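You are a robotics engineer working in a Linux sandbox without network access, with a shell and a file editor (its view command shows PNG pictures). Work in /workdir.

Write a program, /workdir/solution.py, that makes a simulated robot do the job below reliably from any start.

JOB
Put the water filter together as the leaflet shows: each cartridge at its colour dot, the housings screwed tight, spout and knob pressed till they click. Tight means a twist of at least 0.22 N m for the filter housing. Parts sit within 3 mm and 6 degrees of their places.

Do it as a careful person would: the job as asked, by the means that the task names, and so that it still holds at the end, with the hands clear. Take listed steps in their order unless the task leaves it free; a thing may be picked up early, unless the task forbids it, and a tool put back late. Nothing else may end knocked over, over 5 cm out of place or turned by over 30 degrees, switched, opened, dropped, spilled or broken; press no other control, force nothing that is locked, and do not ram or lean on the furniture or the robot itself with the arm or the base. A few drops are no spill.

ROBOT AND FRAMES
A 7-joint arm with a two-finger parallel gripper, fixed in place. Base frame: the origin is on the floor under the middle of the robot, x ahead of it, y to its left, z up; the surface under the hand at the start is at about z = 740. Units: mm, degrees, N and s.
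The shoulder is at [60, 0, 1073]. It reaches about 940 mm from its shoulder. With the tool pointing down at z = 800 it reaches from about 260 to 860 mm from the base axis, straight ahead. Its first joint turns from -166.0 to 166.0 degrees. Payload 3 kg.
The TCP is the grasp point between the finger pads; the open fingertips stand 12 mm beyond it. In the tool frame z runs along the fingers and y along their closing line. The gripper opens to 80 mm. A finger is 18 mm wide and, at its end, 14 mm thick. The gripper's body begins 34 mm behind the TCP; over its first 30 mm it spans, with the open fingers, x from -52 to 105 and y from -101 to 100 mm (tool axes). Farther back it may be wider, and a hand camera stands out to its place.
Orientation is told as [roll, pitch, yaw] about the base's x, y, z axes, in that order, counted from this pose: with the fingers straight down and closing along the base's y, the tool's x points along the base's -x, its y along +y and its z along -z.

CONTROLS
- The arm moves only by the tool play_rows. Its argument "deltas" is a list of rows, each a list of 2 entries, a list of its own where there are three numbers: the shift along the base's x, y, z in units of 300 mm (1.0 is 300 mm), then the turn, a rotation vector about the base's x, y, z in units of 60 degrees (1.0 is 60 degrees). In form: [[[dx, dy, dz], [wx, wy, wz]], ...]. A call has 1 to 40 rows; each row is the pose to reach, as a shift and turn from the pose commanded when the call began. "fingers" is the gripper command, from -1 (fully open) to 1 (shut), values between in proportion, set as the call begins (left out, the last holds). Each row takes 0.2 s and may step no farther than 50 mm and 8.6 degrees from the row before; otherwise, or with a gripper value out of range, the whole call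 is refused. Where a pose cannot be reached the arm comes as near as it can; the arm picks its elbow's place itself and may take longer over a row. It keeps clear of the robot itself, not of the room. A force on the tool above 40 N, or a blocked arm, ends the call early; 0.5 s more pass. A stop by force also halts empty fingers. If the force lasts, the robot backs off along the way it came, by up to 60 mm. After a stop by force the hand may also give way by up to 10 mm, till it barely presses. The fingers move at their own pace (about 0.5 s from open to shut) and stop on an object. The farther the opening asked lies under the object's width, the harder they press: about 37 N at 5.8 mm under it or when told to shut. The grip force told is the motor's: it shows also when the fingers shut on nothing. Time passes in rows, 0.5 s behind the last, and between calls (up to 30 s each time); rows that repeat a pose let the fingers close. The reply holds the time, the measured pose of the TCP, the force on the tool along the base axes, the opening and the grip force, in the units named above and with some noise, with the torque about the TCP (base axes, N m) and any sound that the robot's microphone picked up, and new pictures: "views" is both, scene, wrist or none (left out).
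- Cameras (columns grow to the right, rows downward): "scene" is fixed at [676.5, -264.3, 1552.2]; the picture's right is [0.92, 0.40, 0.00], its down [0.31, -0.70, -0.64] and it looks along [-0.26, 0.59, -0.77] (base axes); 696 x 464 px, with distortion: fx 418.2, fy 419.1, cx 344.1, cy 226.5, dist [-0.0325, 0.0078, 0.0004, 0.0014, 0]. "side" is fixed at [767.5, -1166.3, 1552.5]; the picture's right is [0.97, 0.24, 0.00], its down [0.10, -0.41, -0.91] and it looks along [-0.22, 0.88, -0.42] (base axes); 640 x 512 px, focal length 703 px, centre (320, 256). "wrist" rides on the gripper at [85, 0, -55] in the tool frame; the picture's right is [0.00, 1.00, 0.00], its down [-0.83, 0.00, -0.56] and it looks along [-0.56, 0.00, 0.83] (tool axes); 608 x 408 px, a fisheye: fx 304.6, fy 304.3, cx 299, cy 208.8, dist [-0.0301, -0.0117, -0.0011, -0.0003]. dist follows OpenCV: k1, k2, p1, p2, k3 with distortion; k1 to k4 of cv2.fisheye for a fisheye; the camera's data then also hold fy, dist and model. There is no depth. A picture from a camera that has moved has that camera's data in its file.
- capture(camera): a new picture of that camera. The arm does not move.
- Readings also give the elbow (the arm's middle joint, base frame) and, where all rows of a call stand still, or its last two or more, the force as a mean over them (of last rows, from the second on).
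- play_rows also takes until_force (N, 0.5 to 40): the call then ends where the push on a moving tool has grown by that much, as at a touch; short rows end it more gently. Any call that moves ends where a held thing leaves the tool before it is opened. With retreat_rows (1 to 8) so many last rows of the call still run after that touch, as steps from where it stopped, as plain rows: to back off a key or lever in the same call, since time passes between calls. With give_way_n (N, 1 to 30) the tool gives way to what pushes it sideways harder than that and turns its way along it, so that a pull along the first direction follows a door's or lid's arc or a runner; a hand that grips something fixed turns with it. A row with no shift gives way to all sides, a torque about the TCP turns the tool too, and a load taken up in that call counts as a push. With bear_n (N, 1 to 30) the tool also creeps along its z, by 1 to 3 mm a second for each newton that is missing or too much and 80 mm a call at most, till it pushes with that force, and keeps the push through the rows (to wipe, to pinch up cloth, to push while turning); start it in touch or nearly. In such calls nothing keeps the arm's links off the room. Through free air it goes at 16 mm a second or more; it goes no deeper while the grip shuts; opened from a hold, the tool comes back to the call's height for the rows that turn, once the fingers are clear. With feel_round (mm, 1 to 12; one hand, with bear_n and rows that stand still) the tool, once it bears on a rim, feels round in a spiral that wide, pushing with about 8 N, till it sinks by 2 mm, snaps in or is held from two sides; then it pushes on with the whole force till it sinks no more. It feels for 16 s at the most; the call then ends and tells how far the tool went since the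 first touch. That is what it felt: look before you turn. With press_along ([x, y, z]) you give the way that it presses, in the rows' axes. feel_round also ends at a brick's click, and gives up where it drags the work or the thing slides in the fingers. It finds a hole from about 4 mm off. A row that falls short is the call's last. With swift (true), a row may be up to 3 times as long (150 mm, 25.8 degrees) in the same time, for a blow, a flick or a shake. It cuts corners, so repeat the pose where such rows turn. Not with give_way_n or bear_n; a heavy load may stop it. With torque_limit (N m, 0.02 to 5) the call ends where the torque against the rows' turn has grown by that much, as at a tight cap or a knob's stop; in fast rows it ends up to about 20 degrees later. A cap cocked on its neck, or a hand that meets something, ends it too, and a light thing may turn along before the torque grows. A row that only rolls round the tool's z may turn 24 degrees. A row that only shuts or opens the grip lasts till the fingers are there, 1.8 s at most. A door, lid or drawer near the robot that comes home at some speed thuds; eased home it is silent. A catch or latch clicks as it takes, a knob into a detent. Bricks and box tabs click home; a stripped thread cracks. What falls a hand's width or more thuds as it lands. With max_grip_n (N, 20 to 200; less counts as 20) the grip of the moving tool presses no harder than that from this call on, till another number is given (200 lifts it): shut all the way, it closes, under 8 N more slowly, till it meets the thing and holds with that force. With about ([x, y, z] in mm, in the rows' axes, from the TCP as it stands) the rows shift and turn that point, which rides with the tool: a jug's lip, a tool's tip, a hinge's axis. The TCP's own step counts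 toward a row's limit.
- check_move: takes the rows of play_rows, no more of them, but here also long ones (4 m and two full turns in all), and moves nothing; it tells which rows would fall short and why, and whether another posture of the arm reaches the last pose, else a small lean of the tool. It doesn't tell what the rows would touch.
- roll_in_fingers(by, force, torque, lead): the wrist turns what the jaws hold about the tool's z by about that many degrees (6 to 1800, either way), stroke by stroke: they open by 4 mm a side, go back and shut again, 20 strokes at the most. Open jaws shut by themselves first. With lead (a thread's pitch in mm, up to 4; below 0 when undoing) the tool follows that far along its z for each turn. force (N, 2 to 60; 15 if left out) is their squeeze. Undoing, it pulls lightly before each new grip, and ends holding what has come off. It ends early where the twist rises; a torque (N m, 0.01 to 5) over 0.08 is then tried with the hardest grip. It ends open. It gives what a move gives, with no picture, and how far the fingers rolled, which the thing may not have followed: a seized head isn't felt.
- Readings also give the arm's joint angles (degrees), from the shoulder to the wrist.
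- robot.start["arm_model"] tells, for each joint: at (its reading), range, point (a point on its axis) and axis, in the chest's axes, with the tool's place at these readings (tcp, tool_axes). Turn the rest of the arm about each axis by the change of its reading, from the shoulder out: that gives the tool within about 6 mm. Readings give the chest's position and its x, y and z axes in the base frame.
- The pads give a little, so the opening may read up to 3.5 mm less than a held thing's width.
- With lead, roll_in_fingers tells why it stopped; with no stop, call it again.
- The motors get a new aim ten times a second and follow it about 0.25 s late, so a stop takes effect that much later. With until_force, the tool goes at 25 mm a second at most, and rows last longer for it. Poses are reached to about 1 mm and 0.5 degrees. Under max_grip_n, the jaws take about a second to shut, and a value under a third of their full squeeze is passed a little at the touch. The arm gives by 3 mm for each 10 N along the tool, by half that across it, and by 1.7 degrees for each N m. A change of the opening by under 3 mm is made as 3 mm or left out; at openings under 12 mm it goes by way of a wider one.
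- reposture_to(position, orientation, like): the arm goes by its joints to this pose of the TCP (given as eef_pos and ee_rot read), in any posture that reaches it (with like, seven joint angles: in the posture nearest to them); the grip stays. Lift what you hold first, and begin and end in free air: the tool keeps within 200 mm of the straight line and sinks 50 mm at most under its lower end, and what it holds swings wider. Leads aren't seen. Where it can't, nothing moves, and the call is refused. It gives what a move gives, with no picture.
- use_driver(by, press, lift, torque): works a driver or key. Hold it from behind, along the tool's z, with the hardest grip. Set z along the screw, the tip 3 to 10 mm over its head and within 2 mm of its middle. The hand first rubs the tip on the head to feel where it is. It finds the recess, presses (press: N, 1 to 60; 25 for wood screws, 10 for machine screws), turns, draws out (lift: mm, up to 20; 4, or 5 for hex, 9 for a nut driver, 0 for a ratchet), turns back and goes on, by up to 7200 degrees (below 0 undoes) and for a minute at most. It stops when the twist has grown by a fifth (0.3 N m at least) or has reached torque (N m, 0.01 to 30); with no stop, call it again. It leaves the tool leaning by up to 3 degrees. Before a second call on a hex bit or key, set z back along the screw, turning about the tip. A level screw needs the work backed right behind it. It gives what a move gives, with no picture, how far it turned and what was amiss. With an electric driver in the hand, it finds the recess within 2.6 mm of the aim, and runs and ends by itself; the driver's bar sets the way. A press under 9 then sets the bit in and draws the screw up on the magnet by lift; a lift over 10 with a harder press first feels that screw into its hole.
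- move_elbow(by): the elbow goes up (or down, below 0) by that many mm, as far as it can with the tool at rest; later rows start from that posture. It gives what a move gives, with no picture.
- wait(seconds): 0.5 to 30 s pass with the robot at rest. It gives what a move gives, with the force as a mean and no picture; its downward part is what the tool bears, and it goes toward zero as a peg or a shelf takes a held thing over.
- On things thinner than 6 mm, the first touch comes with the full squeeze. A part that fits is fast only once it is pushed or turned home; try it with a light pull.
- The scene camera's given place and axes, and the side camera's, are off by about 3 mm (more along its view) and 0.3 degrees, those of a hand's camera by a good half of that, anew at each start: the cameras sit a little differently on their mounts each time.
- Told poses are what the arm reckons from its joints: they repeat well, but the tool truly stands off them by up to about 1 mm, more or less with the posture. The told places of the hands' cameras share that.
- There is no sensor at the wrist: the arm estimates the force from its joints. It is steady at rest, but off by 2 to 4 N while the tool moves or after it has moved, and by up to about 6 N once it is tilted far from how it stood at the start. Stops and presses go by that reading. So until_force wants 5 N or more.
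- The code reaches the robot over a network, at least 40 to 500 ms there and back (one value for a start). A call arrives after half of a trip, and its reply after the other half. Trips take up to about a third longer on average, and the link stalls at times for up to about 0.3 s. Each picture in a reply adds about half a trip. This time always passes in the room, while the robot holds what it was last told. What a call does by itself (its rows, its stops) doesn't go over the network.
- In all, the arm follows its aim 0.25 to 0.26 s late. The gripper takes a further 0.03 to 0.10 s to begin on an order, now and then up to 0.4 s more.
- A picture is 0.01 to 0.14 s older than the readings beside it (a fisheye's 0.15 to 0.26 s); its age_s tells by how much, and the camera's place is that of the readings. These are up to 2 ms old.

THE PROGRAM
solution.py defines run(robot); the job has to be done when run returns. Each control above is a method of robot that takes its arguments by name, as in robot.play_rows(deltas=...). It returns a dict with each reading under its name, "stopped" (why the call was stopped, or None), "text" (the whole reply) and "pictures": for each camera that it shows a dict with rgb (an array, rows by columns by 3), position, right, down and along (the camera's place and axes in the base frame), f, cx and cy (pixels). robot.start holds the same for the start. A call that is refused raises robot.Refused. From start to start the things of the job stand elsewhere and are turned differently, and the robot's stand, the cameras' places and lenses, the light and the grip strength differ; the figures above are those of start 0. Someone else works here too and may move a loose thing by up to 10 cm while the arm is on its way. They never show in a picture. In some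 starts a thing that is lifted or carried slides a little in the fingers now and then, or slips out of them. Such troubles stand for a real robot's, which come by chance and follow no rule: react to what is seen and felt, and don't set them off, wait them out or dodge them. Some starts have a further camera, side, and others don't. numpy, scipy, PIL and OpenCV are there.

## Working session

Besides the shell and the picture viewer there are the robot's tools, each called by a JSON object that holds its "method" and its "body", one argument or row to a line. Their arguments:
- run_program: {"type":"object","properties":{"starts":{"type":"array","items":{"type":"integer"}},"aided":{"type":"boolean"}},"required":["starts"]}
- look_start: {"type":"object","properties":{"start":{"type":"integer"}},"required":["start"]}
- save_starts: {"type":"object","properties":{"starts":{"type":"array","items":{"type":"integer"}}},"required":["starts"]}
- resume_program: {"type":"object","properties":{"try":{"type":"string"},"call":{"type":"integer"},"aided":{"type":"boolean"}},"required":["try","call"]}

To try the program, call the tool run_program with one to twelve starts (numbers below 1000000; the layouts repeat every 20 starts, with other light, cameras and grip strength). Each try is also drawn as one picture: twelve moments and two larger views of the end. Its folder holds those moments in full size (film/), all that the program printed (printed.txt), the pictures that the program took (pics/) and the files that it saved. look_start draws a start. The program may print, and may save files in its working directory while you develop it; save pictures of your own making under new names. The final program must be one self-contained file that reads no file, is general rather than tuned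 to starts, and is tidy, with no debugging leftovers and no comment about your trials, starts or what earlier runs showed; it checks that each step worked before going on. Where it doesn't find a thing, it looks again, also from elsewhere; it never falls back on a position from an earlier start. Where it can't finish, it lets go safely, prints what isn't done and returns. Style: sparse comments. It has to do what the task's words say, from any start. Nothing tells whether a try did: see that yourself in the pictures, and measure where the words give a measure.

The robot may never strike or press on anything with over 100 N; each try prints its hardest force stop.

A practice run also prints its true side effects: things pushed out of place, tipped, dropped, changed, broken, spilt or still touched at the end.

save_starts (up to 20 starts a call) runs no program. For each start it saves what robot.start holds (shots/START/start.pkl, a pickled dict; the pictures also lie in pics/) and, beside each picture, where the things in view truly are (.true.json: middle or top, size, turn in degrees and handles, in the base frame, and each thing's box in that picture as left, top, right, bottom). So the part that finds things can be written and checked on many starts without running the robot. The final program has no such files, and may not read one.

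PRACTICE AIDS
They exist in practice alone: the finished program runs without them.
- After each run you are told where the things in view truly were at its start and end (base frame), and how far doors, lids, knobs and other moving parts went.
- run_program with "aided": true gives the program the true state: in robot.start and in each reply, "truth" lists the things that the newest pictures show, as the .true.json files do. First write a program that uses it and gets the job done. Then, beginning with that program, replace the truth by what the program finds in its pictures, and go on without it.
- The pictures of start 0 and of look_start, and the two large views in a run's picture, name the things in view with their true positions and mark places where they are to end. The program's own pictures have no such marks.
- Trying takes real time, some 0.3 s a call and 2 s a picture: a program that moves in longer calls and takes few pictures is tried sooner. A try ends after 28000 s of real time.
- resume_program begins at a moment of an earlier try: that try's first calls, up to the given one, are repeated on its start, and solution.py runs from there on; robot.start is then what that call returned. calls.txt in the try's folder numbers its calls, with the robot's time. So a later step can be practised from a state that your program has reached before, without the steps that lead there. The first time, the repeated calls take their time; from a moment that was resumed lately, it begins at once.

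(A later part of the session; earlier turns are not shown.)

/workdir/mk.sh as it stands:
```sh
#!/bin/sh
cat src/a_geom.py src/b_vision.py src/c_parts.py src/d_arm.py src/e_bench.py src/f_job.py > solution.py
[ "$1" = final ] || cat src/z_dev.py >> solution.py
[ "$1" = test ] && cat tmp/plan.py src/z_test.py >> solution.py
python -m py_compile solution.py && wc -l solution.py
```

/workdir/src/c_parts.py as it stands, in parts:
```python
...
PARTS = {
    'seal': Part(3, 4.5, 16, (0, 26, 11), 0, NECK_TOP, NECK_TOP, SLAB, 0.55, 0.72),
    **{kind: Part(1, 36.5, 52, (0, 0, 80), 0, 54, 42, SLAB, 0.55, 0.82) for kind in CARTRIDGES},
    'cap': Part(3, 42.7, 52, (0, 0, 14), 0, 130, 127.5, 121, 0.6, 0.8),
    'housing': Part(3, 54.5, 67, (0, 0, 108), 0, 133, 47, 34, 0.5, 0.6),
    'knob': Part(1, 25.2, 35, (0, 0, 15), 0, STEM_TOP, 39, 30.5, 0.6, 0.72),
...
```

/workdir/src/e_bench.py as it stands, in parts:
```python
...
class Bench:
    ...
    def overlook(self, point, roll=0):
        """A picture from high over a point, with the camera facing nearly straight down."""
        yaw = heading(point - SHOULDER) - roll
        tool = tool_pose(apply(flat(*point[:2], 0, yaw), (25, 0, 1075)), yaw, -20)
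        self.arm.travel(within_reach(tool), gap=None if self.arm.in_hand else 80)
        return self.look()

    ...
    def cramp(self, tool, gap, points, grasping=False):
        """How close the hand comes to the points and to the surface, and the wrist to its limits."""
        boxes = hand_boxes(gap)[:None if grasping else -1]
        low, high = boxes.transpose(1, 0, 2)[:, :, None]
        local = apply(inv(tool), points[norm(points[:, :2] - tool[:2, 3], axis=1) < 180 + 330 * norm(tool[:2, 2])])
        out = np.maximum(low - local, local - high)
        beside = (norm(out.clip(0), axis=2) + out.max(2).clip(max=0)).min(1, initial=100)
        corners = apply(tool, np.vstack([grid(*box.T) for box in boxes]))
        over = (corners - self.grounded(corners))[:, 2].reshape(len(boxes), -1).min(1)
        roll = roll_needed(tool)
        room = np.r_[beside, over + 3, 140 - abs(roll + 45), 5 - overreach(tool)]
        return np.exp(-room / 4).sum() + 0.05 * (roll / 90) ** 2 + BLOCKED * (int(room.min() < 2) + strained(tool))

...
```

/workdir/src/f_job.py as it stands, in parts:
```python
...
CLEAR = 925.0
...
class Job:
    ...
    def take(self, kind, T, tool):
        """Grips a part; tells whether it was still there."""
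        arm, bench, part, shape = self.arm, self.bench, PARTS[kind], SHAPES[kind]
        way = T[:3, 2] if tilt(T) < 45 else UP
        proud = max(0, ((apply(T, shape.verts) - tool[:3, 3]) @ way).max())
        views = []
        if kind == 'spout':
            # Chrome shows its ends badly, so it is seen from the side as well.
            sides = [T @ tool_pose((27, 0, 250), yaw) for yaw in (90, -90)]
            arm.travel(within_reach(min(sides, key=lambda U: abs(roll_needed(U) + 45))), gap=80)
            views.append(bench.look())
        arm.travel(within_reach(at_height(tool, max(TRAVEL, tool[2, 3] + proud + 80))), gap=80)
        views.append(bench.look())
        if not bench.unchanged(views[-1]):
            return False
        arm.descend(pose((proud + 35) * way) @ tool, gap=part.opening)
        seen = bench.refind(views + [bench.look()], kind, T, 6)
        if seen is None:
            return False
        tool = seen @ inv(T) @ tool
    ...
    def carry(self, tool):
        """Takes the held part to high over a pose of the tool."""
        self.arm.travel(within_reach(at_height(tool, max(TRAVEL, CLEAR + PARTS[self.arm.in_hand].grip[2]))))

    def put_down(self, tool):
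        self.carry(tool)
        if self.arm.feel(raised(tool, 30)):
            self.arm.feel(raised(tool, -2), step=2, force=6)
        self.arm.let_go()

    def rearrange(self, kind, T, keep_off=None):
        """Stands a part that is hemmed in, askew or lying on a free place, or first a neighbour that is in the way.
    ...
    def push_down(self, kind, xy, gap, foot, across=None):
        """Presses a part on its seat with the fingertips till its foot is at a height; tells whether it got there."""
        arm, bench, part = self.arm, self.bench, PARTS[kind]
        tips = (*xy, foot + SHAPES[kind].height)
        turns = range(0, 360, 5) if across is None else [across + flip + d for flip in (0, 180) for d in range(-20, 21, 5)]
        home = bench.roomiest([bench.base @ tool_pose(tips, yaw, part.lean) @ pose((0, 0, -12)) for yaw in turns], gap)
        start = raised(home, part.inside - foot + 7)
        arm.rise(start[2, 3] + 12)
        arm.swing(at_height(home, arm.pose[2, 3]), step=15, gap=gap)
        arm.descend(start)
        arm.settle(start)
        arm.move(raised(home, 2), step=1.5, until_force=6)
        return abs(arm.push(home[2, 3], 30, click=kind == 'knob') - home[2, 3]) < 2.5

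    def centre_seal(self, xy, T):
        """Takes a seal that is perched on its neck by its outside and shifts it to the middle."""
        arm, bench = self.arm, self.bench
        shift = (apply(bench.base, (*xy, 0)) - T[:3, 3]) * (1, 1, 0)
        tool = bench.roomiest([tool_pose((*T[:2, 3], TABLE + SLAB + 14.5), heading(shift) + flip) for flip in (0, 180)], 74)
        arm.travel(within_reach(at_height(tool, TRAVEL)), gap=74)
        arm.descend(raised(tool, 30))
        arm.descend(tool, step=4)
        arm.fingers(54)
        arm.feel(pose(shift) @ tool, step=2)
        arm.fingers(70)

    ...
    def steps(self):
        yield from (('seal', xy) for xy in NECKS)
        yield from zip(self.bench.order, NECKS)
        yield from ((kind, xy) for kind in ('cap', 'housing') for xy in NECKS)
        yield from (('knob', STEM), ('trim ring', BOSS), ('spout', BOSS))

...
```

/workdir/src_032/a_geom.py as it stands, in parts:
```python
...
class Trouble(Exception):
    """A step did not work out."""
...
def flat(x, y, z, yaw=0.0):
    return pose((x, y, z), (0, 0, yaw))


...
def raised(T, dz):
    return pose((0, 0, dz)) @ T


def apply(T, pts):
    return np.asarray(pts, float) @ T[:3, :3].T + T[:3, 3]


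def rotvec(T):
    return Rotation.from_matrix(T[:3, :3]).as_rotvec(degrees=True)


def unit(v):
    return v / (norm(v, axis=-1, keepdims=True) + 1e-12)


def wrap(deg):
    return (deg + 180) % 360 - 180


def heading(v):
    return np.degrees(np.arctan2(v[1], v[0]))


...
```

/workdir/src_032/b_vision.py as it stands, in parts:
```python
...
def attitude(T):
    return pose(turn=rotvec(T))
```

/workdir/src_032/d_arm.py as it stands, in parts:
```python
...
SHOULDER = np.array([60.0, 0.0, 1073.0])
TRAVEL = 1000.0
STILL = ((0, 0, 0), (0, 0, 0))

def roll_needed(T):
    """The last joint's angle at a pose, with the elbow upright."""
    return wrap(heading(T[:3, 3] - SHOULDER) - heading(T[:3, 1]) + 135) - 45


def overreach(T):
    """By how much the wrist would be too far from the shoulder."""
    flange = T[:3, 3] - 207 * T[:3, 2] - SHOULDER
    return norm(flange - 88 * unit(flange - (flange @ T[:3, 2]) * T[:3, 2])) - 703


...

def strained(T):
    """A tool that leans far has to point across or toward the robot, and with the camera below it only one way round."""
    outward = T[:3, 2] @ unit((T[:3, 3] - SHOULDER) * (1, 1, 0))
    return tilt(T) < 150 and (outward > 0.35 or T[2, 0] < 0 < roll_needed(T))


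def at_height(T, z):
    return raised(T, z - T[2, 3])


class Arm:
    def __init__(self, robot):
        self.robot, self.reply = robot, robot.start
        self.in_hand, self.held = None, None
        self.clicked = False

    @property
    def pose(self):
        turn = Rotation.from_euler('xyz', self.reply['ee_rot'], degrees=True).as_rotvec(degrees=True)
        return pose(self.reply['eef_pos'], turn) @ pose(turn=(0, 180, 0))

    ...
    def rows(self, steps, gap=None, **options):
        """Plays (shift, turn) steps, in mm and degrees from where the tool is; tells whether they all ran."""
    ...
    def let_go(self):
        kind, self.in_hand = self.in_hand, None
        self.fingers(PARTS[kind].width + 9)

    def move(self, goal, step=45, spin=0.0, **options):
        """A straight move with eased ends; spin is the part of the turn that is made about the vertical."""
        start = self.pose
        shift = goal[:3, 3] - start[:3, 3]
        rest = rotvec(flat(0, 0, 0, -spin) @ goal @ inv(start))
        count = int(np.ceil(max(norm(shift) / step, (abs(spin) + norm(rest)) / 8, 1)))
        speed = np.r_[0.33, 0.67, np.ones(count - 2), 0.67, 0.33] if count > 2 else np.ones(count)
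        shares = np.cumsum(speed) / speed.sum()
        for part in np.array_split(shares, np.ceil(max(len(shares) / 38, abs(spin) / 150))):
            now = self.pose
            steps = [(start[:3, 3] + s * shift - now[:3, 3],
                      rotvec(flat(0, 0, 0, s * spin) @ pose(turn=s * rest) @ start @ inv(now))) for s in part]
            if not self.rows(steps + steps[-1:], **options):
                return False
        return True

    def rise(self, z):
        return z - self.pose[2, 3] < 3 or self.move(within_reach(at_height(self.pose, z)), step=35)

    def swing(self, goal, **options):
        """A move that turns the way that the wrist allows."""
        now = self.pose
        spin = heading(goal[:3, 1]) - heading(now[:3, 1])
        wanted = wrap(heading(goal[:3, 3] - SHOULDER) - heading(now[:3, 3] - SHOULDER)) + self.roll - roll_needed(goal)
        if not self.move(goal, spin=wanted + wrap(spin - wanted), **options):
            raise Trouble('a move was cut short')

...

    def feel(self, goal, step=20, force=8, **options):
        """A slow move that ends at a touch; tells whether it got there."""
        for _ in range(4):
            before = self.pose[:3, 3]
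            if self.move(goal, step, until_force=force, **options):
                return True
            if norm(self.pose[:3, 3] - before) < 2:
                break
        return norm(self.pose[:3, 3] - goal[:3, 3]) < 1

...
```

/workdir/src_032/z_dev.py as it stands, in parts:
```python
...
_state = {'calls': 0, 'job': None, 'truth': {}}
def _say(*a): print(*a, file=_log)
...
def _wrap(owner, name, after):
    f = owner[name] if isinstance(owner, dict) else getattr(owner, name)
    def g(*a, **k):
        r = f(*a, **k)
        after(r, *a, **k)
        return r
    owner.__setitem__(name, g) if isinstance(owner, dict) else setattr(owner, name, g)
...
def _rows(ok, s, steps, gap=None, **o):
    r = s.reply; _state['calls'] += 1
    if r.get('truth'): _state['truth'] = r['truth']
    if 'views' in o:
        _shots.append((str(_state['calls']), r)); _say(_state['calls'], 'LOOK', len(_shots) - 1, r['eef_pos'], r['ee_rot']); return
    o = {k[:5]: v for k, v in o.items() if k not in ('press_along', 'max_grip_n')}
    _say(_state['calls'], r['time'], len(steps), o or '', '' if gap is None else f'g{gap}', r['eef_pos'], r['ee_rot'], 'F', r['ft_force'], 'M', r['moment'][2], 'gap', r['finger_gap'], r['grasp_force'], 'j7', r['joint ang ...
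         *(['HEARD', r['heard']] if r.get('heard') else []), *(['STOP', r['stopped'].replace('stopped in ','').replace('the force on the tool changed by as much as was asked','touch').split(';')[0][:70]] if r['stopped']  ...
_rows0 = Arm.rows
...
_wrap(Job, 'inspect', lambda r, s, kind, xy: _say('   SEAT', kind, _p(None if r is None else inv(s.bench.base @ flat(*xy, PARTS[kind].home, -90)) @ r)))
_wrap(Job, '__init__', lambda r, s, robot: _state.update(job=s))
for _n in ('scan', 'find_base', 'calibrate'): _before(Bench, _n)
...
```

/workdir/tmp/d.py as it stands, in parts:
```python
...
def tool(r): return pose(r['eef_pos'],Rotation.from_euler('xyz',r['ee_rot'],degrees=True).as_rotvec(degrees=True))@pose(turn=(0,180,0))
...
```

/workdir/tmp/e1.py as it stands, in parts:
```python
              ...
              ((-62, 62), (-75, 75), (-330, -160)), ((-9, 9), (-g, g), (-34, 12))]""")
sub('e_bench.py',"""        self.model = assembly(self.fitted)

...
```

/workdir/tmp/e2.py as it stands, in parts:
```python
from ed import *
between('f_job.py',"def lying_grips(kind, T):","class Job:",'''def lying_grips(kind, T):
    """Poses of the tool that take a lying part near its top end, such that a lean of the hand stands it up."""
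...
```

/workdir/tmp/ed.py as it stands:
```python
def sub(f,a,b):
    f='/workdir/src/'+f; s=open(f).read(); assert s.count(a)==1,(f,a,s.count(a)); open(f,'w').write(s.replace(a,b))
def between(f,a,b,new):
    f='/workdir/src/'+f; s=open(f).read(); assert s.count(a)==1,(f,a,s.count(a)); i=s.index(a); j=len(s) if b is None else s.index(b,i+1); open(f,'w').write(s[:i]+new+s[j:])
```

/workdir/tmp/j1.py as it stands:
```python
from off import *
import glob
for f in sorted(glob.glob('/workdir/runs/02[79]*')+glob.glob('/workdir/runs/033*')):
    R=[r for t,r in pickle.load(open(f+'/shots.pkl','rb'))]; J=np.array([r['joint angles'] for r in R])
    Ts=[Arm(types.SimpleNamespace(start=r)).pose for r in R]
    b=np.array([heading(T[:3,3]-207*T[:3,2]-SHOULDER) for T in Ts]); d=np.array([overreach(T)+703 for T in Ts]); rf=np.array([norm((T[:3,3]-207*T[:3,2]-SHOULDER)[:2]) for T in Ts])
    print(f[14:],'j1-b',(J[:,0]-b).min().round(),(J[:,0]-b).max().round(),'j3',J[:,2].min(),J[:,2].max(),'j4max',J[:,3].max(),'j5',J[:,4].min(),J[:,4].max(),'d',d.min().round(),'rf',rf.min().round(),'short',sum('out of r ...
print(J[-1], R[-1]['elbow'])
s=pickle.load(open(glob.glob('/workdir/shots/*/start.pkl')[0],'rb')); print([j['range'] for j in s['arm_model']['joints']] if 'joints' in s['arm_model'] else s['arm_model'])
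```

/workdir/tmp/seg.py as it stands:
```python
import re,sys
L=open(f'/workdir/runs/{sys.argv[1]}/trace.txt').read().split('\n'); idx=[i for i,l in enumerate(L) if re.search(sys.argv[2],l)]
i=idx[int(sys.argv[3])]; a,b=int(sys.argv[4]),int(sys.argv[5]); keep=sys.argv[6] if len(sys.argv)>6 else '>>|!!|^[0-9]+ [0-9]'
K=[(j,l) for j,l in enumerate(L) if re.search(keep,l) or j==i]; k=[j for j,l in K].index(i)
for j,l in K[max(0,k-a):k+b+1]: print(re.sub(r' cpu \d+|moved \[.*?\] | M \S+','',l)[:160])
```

```bash
cd /workdir/tmp && cat > e3.py <<'E'
from ed import *
between('d_arm.py',"def overreach(T):","def strained(T):",'''def span(T):
    """How far the wrist would be from the shoulder."""
    flange = T[:3, 3] - FLANGE * T[:3, 2] - SHOULDER
    return norm(flange - 88 * unit(flange - (flange @ T[:3, 2]) * T[:3, 2]))


def within_reach(T):
    for _ in range(80):
        if not FOLDED + 45 < span(T) < STRETCHED:
            T = pose(5 * np.sign(STRETCHED - span(T)) * unit((T[:3, 3] - SHOULDER) * (1, 1, 0))) @ T
    return T


''')
sub('d_arm.py',"TRAVEL = 1000.0\n","FLANGE, FOLDED, STRETCHED = 207.0, 185.0, 703.0\nTRAVEL = 1000.0\n")
sub('d_arm.py',"        self.clicked = False\n","        self.clicked, self.wound_up = False, False\n")
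sub('d_arm.py',"""            if not self.rows(steps + steps[-1:], **options):
                return False
        return True
""","""            if not self.rows(steps + steps[-1:], **options):
                return False
            rest_of_way = inv(self.pose) @ pose(now[:3, 3] + steps[-1][0], steps[-1][1]) @ attitude(now)
            if 'out of reach' in self.reply['text'] and (norm(rest_of_way[:3, 3]) > 8 or norm(rotvec(rest_of_way)) > 4):
                self.wound_up = True
                return False
        return True
""")
between('d_arm.py',"        if not self.move(goal, spin=wanted","    def feel(",'''        return self.move(goal, spin=wanted + wrap(spin - wanted), **options)

    def unwind(self):
        """Goes by the joints to a plain posture high over the table."""
        bearing = float(np.clip(heading(self.pose[:3, 3] - SHOULDER), -60, 80))
        try:
            self.reply = self.robot.reposture_to(position=apply(flat(*SHOULDER, bearing), (450, 0, 60)).tolist(),
                                                 orientation=[0, 0, bearing], like=[bearing, -15, 0, 125, 0, 70, 0])
        except self.robot.Refused as refusal:
            raise Trouble(f'the arm can not be unwound ({refusal})')
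        self.wound_up = False

    def travel(self, goal, **options):
        """Up, then across above everything."""
        for _ in range(2):
            risen = self.rise(min(goal[2, 3], TRAVEL + 70))
            if self.wound_up or abs(self.reply['joint angles'][4]) > 140:
                self.unwind()
            elif not risen:
                break
            if self.swing(within_reach(goal), **options):
                return
            if not self.wound_up:
                break
        raise Trouble('a move was cut short')

''')
sub('d_arm.py',"if norm(self.pose[:3, 3] - before) < 2:","if self.wound_up or norm(self.pose[:3, 3] - before) < 2:")
sub('e_bench.py',"""        room = np.r_[beside, over + 3, 140 - abs(roll + 45), 5 - overreach(tool)]""",
"""        nearest = span(at_height(tool, max(tool[2, 3], SHOULDER[2] + FLANGE * tool[2, 2])))
        room = np.r_[beside, over + 3, 140 - abs(roll + 45), STRETCHED + 5 - span(tool), (nearest - FOLDED) / 3]""")
sub('f_job.py',"""        arm.swing(at_height(home, arm.pose[2, 3]), step=15, gap=gap)
""","""        if not arm.swing(at_height(home, arm.pose[2, 3]), step=15, gap=gap):
            raise Trouble(f'the hand can not turn over the {kind}')
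""")
import re
for f in ('e_bench.py','f_job.py'):
    p='/workdir/src/'+f; s=open(p).read()
    s=s.replace("travel(within_reach(tool), gap","travel(tool, gap")
    s=s.replace("travel(within_reach(min(sides, key=lambda U: abs(roll_needed(U) + 45))), gap","travel(min(sides, key=lambda U: abs(roll_needed(U) + 45)), gap")
    s=s.replace("travel(within_reach(at_height(tool, max(TRAVEL, tool[2, 3] + proud + 80))), gap","travel(at_height(tool, max(TRAVEL, tool[2, 3] + proud + 80)), gap")
    s=s.replace("travel(within_reach(at_height(tool, max(TRAVEL, CLEAR + PARTS[self.arm.in_hand].grip[2]))))","travel(at_height(tool, max(TRAVEL, CLEAR + PARTS[self.arm.in_hand].grip[2])))")
    s=s.replace("travel(within_reach(at_height(tool, TRAVEL)), gap","travel(at_height(tool, TRAVEL), gap")
    open(p,'w').write(s)
sub('f_job.py',"""        if self.arm.feel(raised(tool, 30)):
            self.arm.feel(raised(tool, -2), step=2, force=6)
        self.arm.let_go()""","""        if self.arm.feel(raised(tool, 30)):
            self.arm.feel(raised(tool, -2), step=2, force=6)
        if self.arm.wound_up:
            raise Trouble(f'the arm can not set the {self.arm.in_hand} down')
        self.arm.let_go()""")
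sub('z_dev.py',"_wrap(Job, '__init__'","_wrap(Arm, 'unwind', lambda r, s: (_state.update(calls=_state['calls'] + 1), _say('## UNWOUND', s.reply['eef_pos'], s.reply['joint angles'], s.reply['stopped'])))\n_wrap(Job, '__init__'")
sub('z_dev.py',"if 'feel' in l or 'felt' in l]","if 'out of reach' in l]")
E
python e3.py; cd ..; grep -n "within_reach\|overreach" src/*.py | cut -c1-120; sed -i 's/overreach(T)+703/span(T)/' tmp/j1.py; cat tmp/c1.py | head -30; cd tmp; timeout 400 python c1.py | tail -25 | cut -c1-200
```

```text
src/d_arm.py:22:def within_reach(T):
src/d_arm.py:105:        return z - self.pose[2, 3] < 3 or self.move(within_reach(at_height(self.pose, z)), step=35)
src/d_arm.py:132:            if self.swing(within_reach(goal), **options):
from f1 import *
import glob
# is every nominal grip clear in the start layouts?
for f in sorted(glob.glob('/workdir/runs/026*')+glob.glob('/workdir/runs/027*')):
    run=f.split('/')[-1]; V=load(run); b,t=bench_of(run,V)
    for kind in PARTS:
        b.loose[kind]=list({tuple(T[:3,3].round(-1)):(T if kind=='spout' else pose(T[:3,3].round())) for v in V[:14] for T in truths(v,kind)}.values())
        for T in b.loose[kind]: T[2,3]={'seal':752,'spout':746}.get(kind,744)
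    out=[]
    for kind in PARTS:
        while b.loose[kind]:
            T=min(b.loose[kind],key=lambda T:apart(T,pose(SHOULDER))); g=PARTS[kind].opening
            tool=b.roomiest(grips(kind,T),g,T); out.append('%s%.1f'%(kind[:2],b.cramp(tool,g,b.obstacles(T),True)))
            b.loose[kind]=[U for U in b.loose[kind] if U is not T]
    print(run[4:],*out)
start0 se1.0 se1.0 se1.3 se0.0 ca0.0 mi0.0 ca0.9 ca0.9 ca1.3 ho0.0 ho0.0 ho0.0 kn0.7 tr0.9 sp0.0
start1 se1.1 se1.1 se1.1 se0.0 ca0.0 mi0.0 ca0.9 ca0.9 ca1.1 ho0.0 ho0.0 ho0.0 kn0.7 tr1.0 sp0.0
start2 se1.2 se1.1 se1.1 se0.0 ca0.0 mi0.0 ca0.9 ca0.9 ca1.1 ho0.0 ho0.0 ho0.0 kn0.7 tr0.9 sp0.0
start3 se1.1 se1.1 se1.2 se0.0 ca0.0 mi0.0 ca0.9 ca0.9 ca1.3 ho0.0 ho0.0 ho0.0 kn0.7 tr0.9 sp0.0
start4 se1.1 se1.1 se1.2 se0.0 ca0.0 mi0.0 ca0.9 ca0.9 ca1.2 ho0.0 ho0.0 ho0.0 kn0.7 tr0.9 sp0.0
start5 se1.1 se1.1 se1.2 se0.0 ca0.0 mi0.0 ca0.9 ca0.9 ca1.4 ho0.0 ho0.0 ho0.0 kn0.7 tr0.9 sp0.0
start10 se1.1 se1.1 se1.2 se0.0 ca0.0 mi0.0 ca0.9 ca0.9 ca1.2 ho0.0 ho0.0 ho0.0 kn0.7 tr0.9 sp0.0
start12 se1.1 se1.1 se1.2 se0.0 ca0.0 mi0.0 ca0.9 ca0.9 ca1.3 ho0.0 ho0.0 ho0.0 kn0.7 tr1.0 sp0.0
start13 se1.1 se1.0 se1.2 se0.0 ca0.0 mi0.0 ca0.9 ca0.9 ca1.2 ho0.0 ho0.0 ho0.0 kn0.7 tr1.0 sp0.0
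start14 se1.2 se1.0 se1.0 se0.0 ca0.0 mi0.0 ca0.9 ca0.9 ca1.2 ho0.0 ho0.0 ho0.0 kn0.7 tr1.0 sp0.0
start15 se1.1 se1.1 se1.2 se0.0 ca0.0 mi0.0 ca0.9 ca0.9 ca1.2 ho0.0 ho0.0 ho0.0 kn0.7 tr1.0 sp0.0
start16 se1.2 se1.2 se1.0 se0.0 ca0.0 mi0.0 ca0.9 ca0.9 ca1.3 ho0.0 ho0.0 ho0.0 kn0.7 tr0.9 sp0.0
start18 se1.0 se1.0 se1.1 se0.0 ca0.0 mi0.0 ca0.9 ca0.9 ca1.2 ho0.0 ho0.0 ho0.0 kn0.7 tr1.0 sp0.0
start19 se1.2 se1.0 se1.1 se0.0 ca0.0 mi0.0 ca0.9 ca0.9 ca1.1 ho0.0 ho0.0 ho0.0 kn0.7 tr1.0 sp0.0
start6 se1.1 se1.2 se1.2 se0.0 ca0.0 mi0.0 ca0.9 ca0.9 ca1.2 ho0.0 ho0.0 ho0.0 kn0.7 tr1.0 sp0.0
start7 se1.2 se1.1 se1.1 se0.0 ca0.0 mi0.0 ca0.9 ca0.9 ca1.2 ho0.0 ho0.0 ho0.0 kn0.7 tr0.9 sp0.0
start8 se1.1 se1.1 se1.1 se0.0 ca0.0 mi0.0 ca0.9 ca0.9 ca1.2 ho0.0 ho0.0 ho0.0 kn0.7 tr1.0 sp0.0
start9 se1.0 se1.0 se1.1 se0.0 ca0.0 mi0.0 ca0.9 ca0.9 ca1.2 ho0.0 ho0.0 ho0.0 kn0.7 tr0.9 sp0.0
```

```bash
cd /workdir && cat > tmp/plan.py <<'E'
STEPS = ('seal', 'cartridge', 'cap', 'housing', 'knob', 'ring', 'spout')
PLAN = {('cartridge', 0): (0.0, 150, (0, 5, 0)), ('cartridge', 2): (0.35, 170, (0, -6, 0)), ('cap', 1): (0.0, 200, (0, 3, 0)),
        ('housing', 0): (0.0, 60, (0, 22, 0)), ('housing', 2): (0.0, 60, (0, -22, 0)), ('knob', 0): (0.0, 180, (0, 2, 0)), ('ring', 0): (0.0, 180, (0, 2, 0))}
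E
./mk.sh test
```

```text
1437 solution.py
```

{"method": "run_program", "body": {
  "starts": [1,7],
  "aided": true
}}

```text
start 1: the program crashed; ended at 2737 s after 842 calls; force stops 1, the hardest at 40 N; side effects: wf end0 is still touched; picture: runs/034_start1/film.png
truly, at the start (base frame, mm): water filter base middle [472.0, -135.0, 767.0], turned -93.0 degrees; housing seal middle [367.0, 128.0, 754.0], turned -1.0 degrees; sediment cartridge middle [554.0, 248.0, 794.0], turned -1.0 degrees; cartridge cap middle [415.0, 193.0, 750.0], turned -1.0 degrees; housing seal middle [459.0, 126.0, 754.0], turned -1.0 degrees; carbon cartridge middle [370.0, 253.0, 794.0], turned -1.0 degrees; cartridge cap middle [507.0, 190.0, 750.0], turned -1.0 degrees; housing seal middle [551.0, 123.0, 754.0], turned -1.0 degrees; mineral cartridge middle [462.0, 251.0, 794.0], turned -1.0 degrees; cartridge cap middle [576.0, 189.0, 750.0], turned -1.0 degrees; spout trim ring middle [340.0, -485.0, 750.0], turned 0.0 degrees; filter housing middle [353.0, -392.0, 805.0], turned 0.0 degrees; filter housing middle [445.0, -392.0, 805.0], turned 0.0 degrees; filter housing middle [537.0, -392.0, 805.0], turned 0.0 degrees; swivel spout middle [526.0, -490.0, 828.0], turned -90.0 degrees; valve knob middle [405.0, -485.0, 753.0], turned 0.0 degrees
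truly, at the end (base frame, mm): water filter base middle [471.0, -135.0, 767.0], turned -93.0 degrees; housing seal middle [472.0, -10.0, 772.0], turned -68.0 degrees; sediment cartridge middle [578.0, -88.0, 790.0], turned 34.0 degrees; cartridge cap middle [473.0, -10.0, 910.0], turned -50.0 degrees; housing seal middle [466.0, -100.0, 772.0], turned -132.0 degrees; carbon cartridge middle [465.0, -100.0, 820.0], turned -54.0 degrees; cartridge cap middle [510.0, 177.0, 750.0], turned -2.0 degrees; housing seal middle [460.0, -191.0, 772.0], turned -140.0 degrees; mineral cartridge middle [461.0, -190.0, 820.0], turned 132.0 degrees; cartridge cap middle [576.0, 188.0, 750.0], turned -1.0 degrees; spout trim ring middle [340.0, -485.0, 750.0], turned 0.0 degrees; filter housing middle [353.0, -392.0, 805.0], turned 0.0 degrees; filter housing middle [445.0, -392.0, 805.0], turned 0.0 degrees; filter housing middle [537.0, -392.0, 805.0], turned 0.0 degrees; swivel spout middle [526.0, -490.0, 828.0], turned -90.0 degrees; valve knob middle [405.0, -485.0, 753.0], turned 0.0 degrees
Trying the sediment cartridge again: practice drop.
Trying the sediment cartridge again: the base was not found.
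Trying the sediment cartridge again: the base was not found.
Trying the sediment cartridge again: the base was not found.
Trying the sediment cartridge again: the base was not found.
Trying the sediment cartridge again: the base was not found.
GAVE UP sediment cartridge the sediment cartridge could not be fitted
Trying the carbon cartridge again: the base was not found.
Trying the carbon cartridge again: the base was not found.
Trying the carbon cartridge again: the base was not found.
Trying the mineral cartridge again: practice drop.
cpu 677 looks 198
Traceback (most recent call last):
  File "solution.py", line 1402, in run
    try: _run(robot)
         ~~~~^^^^^^^
  File "solution.py", line 1337, in run
    job.install(kind, xy)
    ~~~~~~~~~~~^^^^^^^^^^
  File "solution.py", line 1434, in _install1
    try: _install(s, kind, xy)
         ~~~~~~~~^^^^^^^^^^^^^
  File "solution.py", line 1374, in g
    try: return f(s, *a, **k)
                ~^^^^^^^^^^^^
  File "solution.py", line 1294, in install
    self.insert(kind, xy)
    ~~~~~~~~~~~^^^^^^^^^^
  File "solution.py", line 1374, in g
    try: return f(s, *a, **k)
                ~^^^^^^^^^^^^
  File "solution.py", line 1127, in insert
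    home = self.bring(kind, xy) @ flat(*peck, 0) @ inv(arm.held)
           ~~~~~~~~~~^^^^^^^^^^
  File "solution.py", line 1430, in _bring1
    return _bring(s, kind, xy)
  File "solution.py", line 1374, in g
    try: return f(s, *a, **k)
                ~^^^^^^^^^^^^
  File "solution.py", line 1112, in bring
    return self.cartridge_top(view, xy, bench.base @ seat) if kind == 'cap' else bench.base @ seat
           ~~~~~~~~~~~~~~~~~~^^^^^^^^^^^^^^^^^^^^^^^^^^^^^
  File "solution.py", line 1119, in cartridge_top
    kind, T = next((kind, T) for kind, T in self.bench.fitted if kind in CARTRIDGES and norm(T[:2, 3] - xy) < 10)
              ~~~~^^^^^^^^^^^^^^^^^^^^^^^^^^^^^^^^^^^^^^^^^^^^^^^^^^^^^^^^^^^^^^^^^^^^^^^^^^^^^^^^^^^^^^^^^^^^^^^
StopIteration

start 7: the program crashed; ended at 2370 s after 765 calls; force stops 0; side effects: wf end1 is still touched; picture: runs/034_start7/film.png
truly, at the start (base frame, mm): water filter base middle [408.0, 360.0, 767.0], turned -48.0 degrees; housing seal middle [92.0, 468.0, 754.0], turned 36.0 degrees; sediment cartridge middle [169.0, 677.0, 794.0], turned 36.0 degrees; cartridge cap middle [91.0, 549.0, 750.0], turned 36.0 degrees; housing seal middle [167.0, 522.0, 754.0], turned 36.0 degrees; carbon cartridge middle [19.0, 570.0, 794.0], turned 36.0 degrees; cartridge cap middle [166.0, 602.0, 750.0], turned 36.0 degrees; housing seal middle [241.0, 576.0, 754.0], turned 36.0 degrees; mineral cartridge middle [94.0, 624.0, 794.0], turned 36.0 degrees; cartridge cap middle [222.0, 643.0, 750.0], turned 36.0 degrees; spout trim ring middle [548.0, 4.0, 750.0], turned 45.0 degrees; filter housing middle [491.0, 78.0, 805.0], turned 45.0 degrees; filter housing middle [556.0, 144.0, 805.0], turned 45.0 degrees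; filter housing middle [622.0, 209.0, 805.0], turned 45.0 degrees; swivel spout middle [683.0, 132.0, 828.0], turned -45.0 degrees; valve knob middle [594.0, 49.0, 753.0], turned 45.0 degrees
truly, at the end (base frame, mm): water filter base middle [408.0, 360.0, 767.0], turned -48.0 degrees; housing seal middle [319.0, 448.0, 773.0], turned -20.0 degrees; sediment cartridge middle [319.0, 449.0, 820.0], turned 16.0 degrees; cartridge cap middle [320.0, 449.0, 867.0], turned -3.0 degrees; housing seal middle [379.0, 381.0, 772.0], turned -20.0 degrees; carbon cartridge middle [379.0, 382.0, 820.0], turned 52.0 degrees; cartridge cap middle [441.0, 316.0, 910.0], turned -79.0 degrees; housing seal middle [440.0, 315.0, 772.0], turned -71.0 degrees; mineral cartridge middle [360.0, 997.0, 758.0], turned -106.0 degrees; cartridge cap middle [380.0, 383.0, 867.0], turned 57.0 degrees; spout trim ring middle [548.0, 4.0, 750.0], turned 45.0 degrees; filter housing middle [491.0, 78.0, 805.0], turned 45.0 degrees; filter housing middle [556.0, 144.0, 805.0], turned 45.0 degrees; filter housing middle [622.0, 209.0, 805.0], turned 45.0 degrees; swivel spout middle [683.0, 132.0, 828.0], turned -45.0 degrees; valve knob middle [594.0, 49.0, 753.0], turned 45.0 degrees
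Trying the sediment cartridge again: practice drop.
Trying the sediment cartridge again: the base was not found.
Trying the mineral cartridge again: practice drop.
GAVE UP mineral cartridge no mineral cartridge was found
Trying the cap again: practice drop.
cpu 429 looks 184
Traceback (most recent call last):
  File "solution.py", line 1402, in run
    try: _run(robot)
         ~~~~^^^^^^^
  File "solution.py", line 1337, in run
    job.install(kind, xy)
    ~~~~~~~~~~~^^^^^^^^^^
  File "solution.py", line 1434, in _install1
    try: _install(s, kind, xy)
         ~~~~~~~~^^^^^^^^^^^^^
  File "solution.py", line 1374, in g
    try: return f(s, *a, **k)
                ~^^^^^^^^^^^^
  File "solution.py", line 1294, in install
    self.insert(kind, xy)
    ~~~~~~~~~~~^^^^^^^^^^
  File "solution.py", line 1374, in g
    try: return f(s, *a, **k)
                ~^^^^^^^^^^^^
  File "solution.py", line 1127, in insert
    home = self.bring(kind, xy) @ flat(*peck, 0) @ inv(arm.held)
           ~~~~~~~~~~^^^^^^^^^^
  File "solution.py", line 1430, in _bring1
    return _bring(s, kind, xy)
  File "solution.py", line 1374, in g
    try: return f(s, *a, **k)
                ~^^^^^^^^^^^^
  File "solution.py", line 1112, in bring
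    return self.cartridge_top(view, xy, bench.base @ seat) if kind == 'cap' else bench.base @ seat
           ~~~~~~~~~~~~~~~~~~^^^^^^^^^^^^^^^^^^^^^^^^^^^^^
  File "solution.py", line 1119, in cartridge_top
    kind, T = next((kind, T) for kind, T in self.bench.fitted if kind in CARTRIDGES and norm(T[:2, 3] - xy) < 10)
              ~~~~^^^^^^^^^^^^^^^^^^^^^^^^^^^^^^^^^^^^^^^^^^^^^^^^^^^^^^^^^^^^^^^^^^^^^^^^^^^^^^^^^^^^^^^^^^^^^^^
StopIteration
```

```bash
cd /workdir; python tmp/seg.py 034_start1 'trouble in find_base' 0 26 3 '>>|!!|##|LOOK|fit base|search base'; echo;  python tmp/seg.py 034_start7 'trouble in find_base' 0 12 12 '>>|!!|##|LOOK|fit base|search base'; grep -c UNWOUND runs/034*/trace.txt; grep "out of reach" runs/034*/trace.txt | cut -c1-260 | head -5
```

```text
231 LOOK 42 [429.8, 166.3, 797.4] [0.0, -0.3, 36.7]
>> put_down
>> carry
>> take sediment cartridge
240 LOOK 43 [360.1, 248.8, 1000.1] [0.1, -0.1, 39.8]
242 LOOK 44 [360.5, 248.1, 878.9] [0.1, -0.1, 39.8]
>> lift
>> insert sediment cartridge (-125.0, 0.0)
>> bring sediment cartridge (-125.0, 0.0)
>> carry
253 LOOK 45 [456.4, -11.1, 1005.1] [0.1, 0.4, 0.1]
   search base 0.61 [457.9 -137.8 740.0|0.0 0.0 -91]
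   fit base [461.2 -136.0 740.0|0.0 0.0 -90] sup 0.52 err [-1.8, -1.4, 0.0] tilt 0
255 LOOK 46 [461.4, -10.6, 909.3] [-0.2, 0.6, -0.4]
   search base 0.62 [458.0 -137.0 740.0|0.0 0.0 -91]
   fit base [460.8 -135.5 740.0|0.0 0.0 -90] sup 0.46 err [-2.2, -0.9, 0.0] tilt 0
>> find_base
258 LOOK 47 [485.6, -143.7, 1074.9] [-0.1, 19.8, -18.9]
   search base 0.64 [455.2 -136.0 740.0|0.0 0.0 -90]
   fit base [458.5 -136.8 740.0|0.0 0.0 -91] sup 0.39 err [-4.5, -2.2, 0.0] tilt 0
260 LOOK 48 [476.2, -116.7, 1074.9] [0.2, 20.2, 51.0]
   search base 0.57 [455.2 -136.0 740.0|0.0 0.0 -90]
   fit base [458.9 -136.3 740.0|0.0 0.0 -91] sup 0.39 err [-4.1, -1.7, 0.0] tilt 0
262 LOOK 49 [461.9, -161.4, 1074.5] [0.1, 20.1, -88.1]
   search base 0.54 [455.2 -136.0 740.0|0.0 0.0 -90]
   fit base [458.6 -136.3 740.0|0.0 0.0 -91] sup 0.37 err [-4.4, -1.7, 0.0] tilt 0
!! trouble in find_base the base was not found
!! trouble in bring the base was not found
!! trouble in insert the base was not found
>> take_stock sediment cartridge (-125.0, 0.0)

   search base 0.63 [399.3 349.9 740.0|0.0 0.0 -46]
   fit base [400.3 353.6 740.0|0.0 0.0 -45] sup 0.49 err [-1.8, -1.1, 0.0] tilt 0
>> find_base
265 LOOK 48 [415.5, 370.1, 1075.2] [-0.2, 20.0, 45.8]
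   search base 0.63 [398.3 351.9 740.0|0.0 0.0 -46]
   fit base [401.2 354.3 740.0|0.0 0.0 -46] sup 0.53 err [-0.9, -0.3, 0.0] tilt 0
267 LOOK 49 [387.7, 373.8, 1074.8] [0.0, 20.2, 116.1]
   search base 0.56 [536.3 255.9 740.0|0.0 0.0 -28]
   fit base [537.7 255.0 740.0|0.0 0.0 -29] sup 0.23 err [135.6, -99.6, 0.0] tilt 0
269 LOOK 50 [421.2, 342.6, 1074.9] [0.2, 19.8, -23.5]
   search base 0.49 [536.3 255.9 740.0|0.0 0.0 -28]
   fit base [537.5 255.1 740.0|0.0 0.0 -29] sup 0.24 err [135.4, -99.6, 0.0] tilt 0
!! trouble in find_base the base was not found
!! trouble in bring the base was not found
!! trouble in insert the base was not found
>> take_stock sediment cartridge (-125.0, 0.0)
>> free_hand
>> put_down
>> carry
>> find_base
277 LOOK 51 [415.8, 369.9, 1074.9] [-0.1, 19.8, 46.0]
   search base 0.61 [398.3 351.9 740.0|0.0 0.0 -46]
   fit base [401.2 354.3 740.0|0.0 0.0 -45] sup 0.51 err [-0.8, -0.4, 0.0] tilt 0
279 LOOK 52 [387.9, 374.2, 1075.2] [0.2, 20.5, 116.0]
   search base 0.64 [398.3 351.9 740.0|0.0 0.0 -46]
runs/034_start1/trace.txt:0
runs/034_start7/trace.txt:0
```

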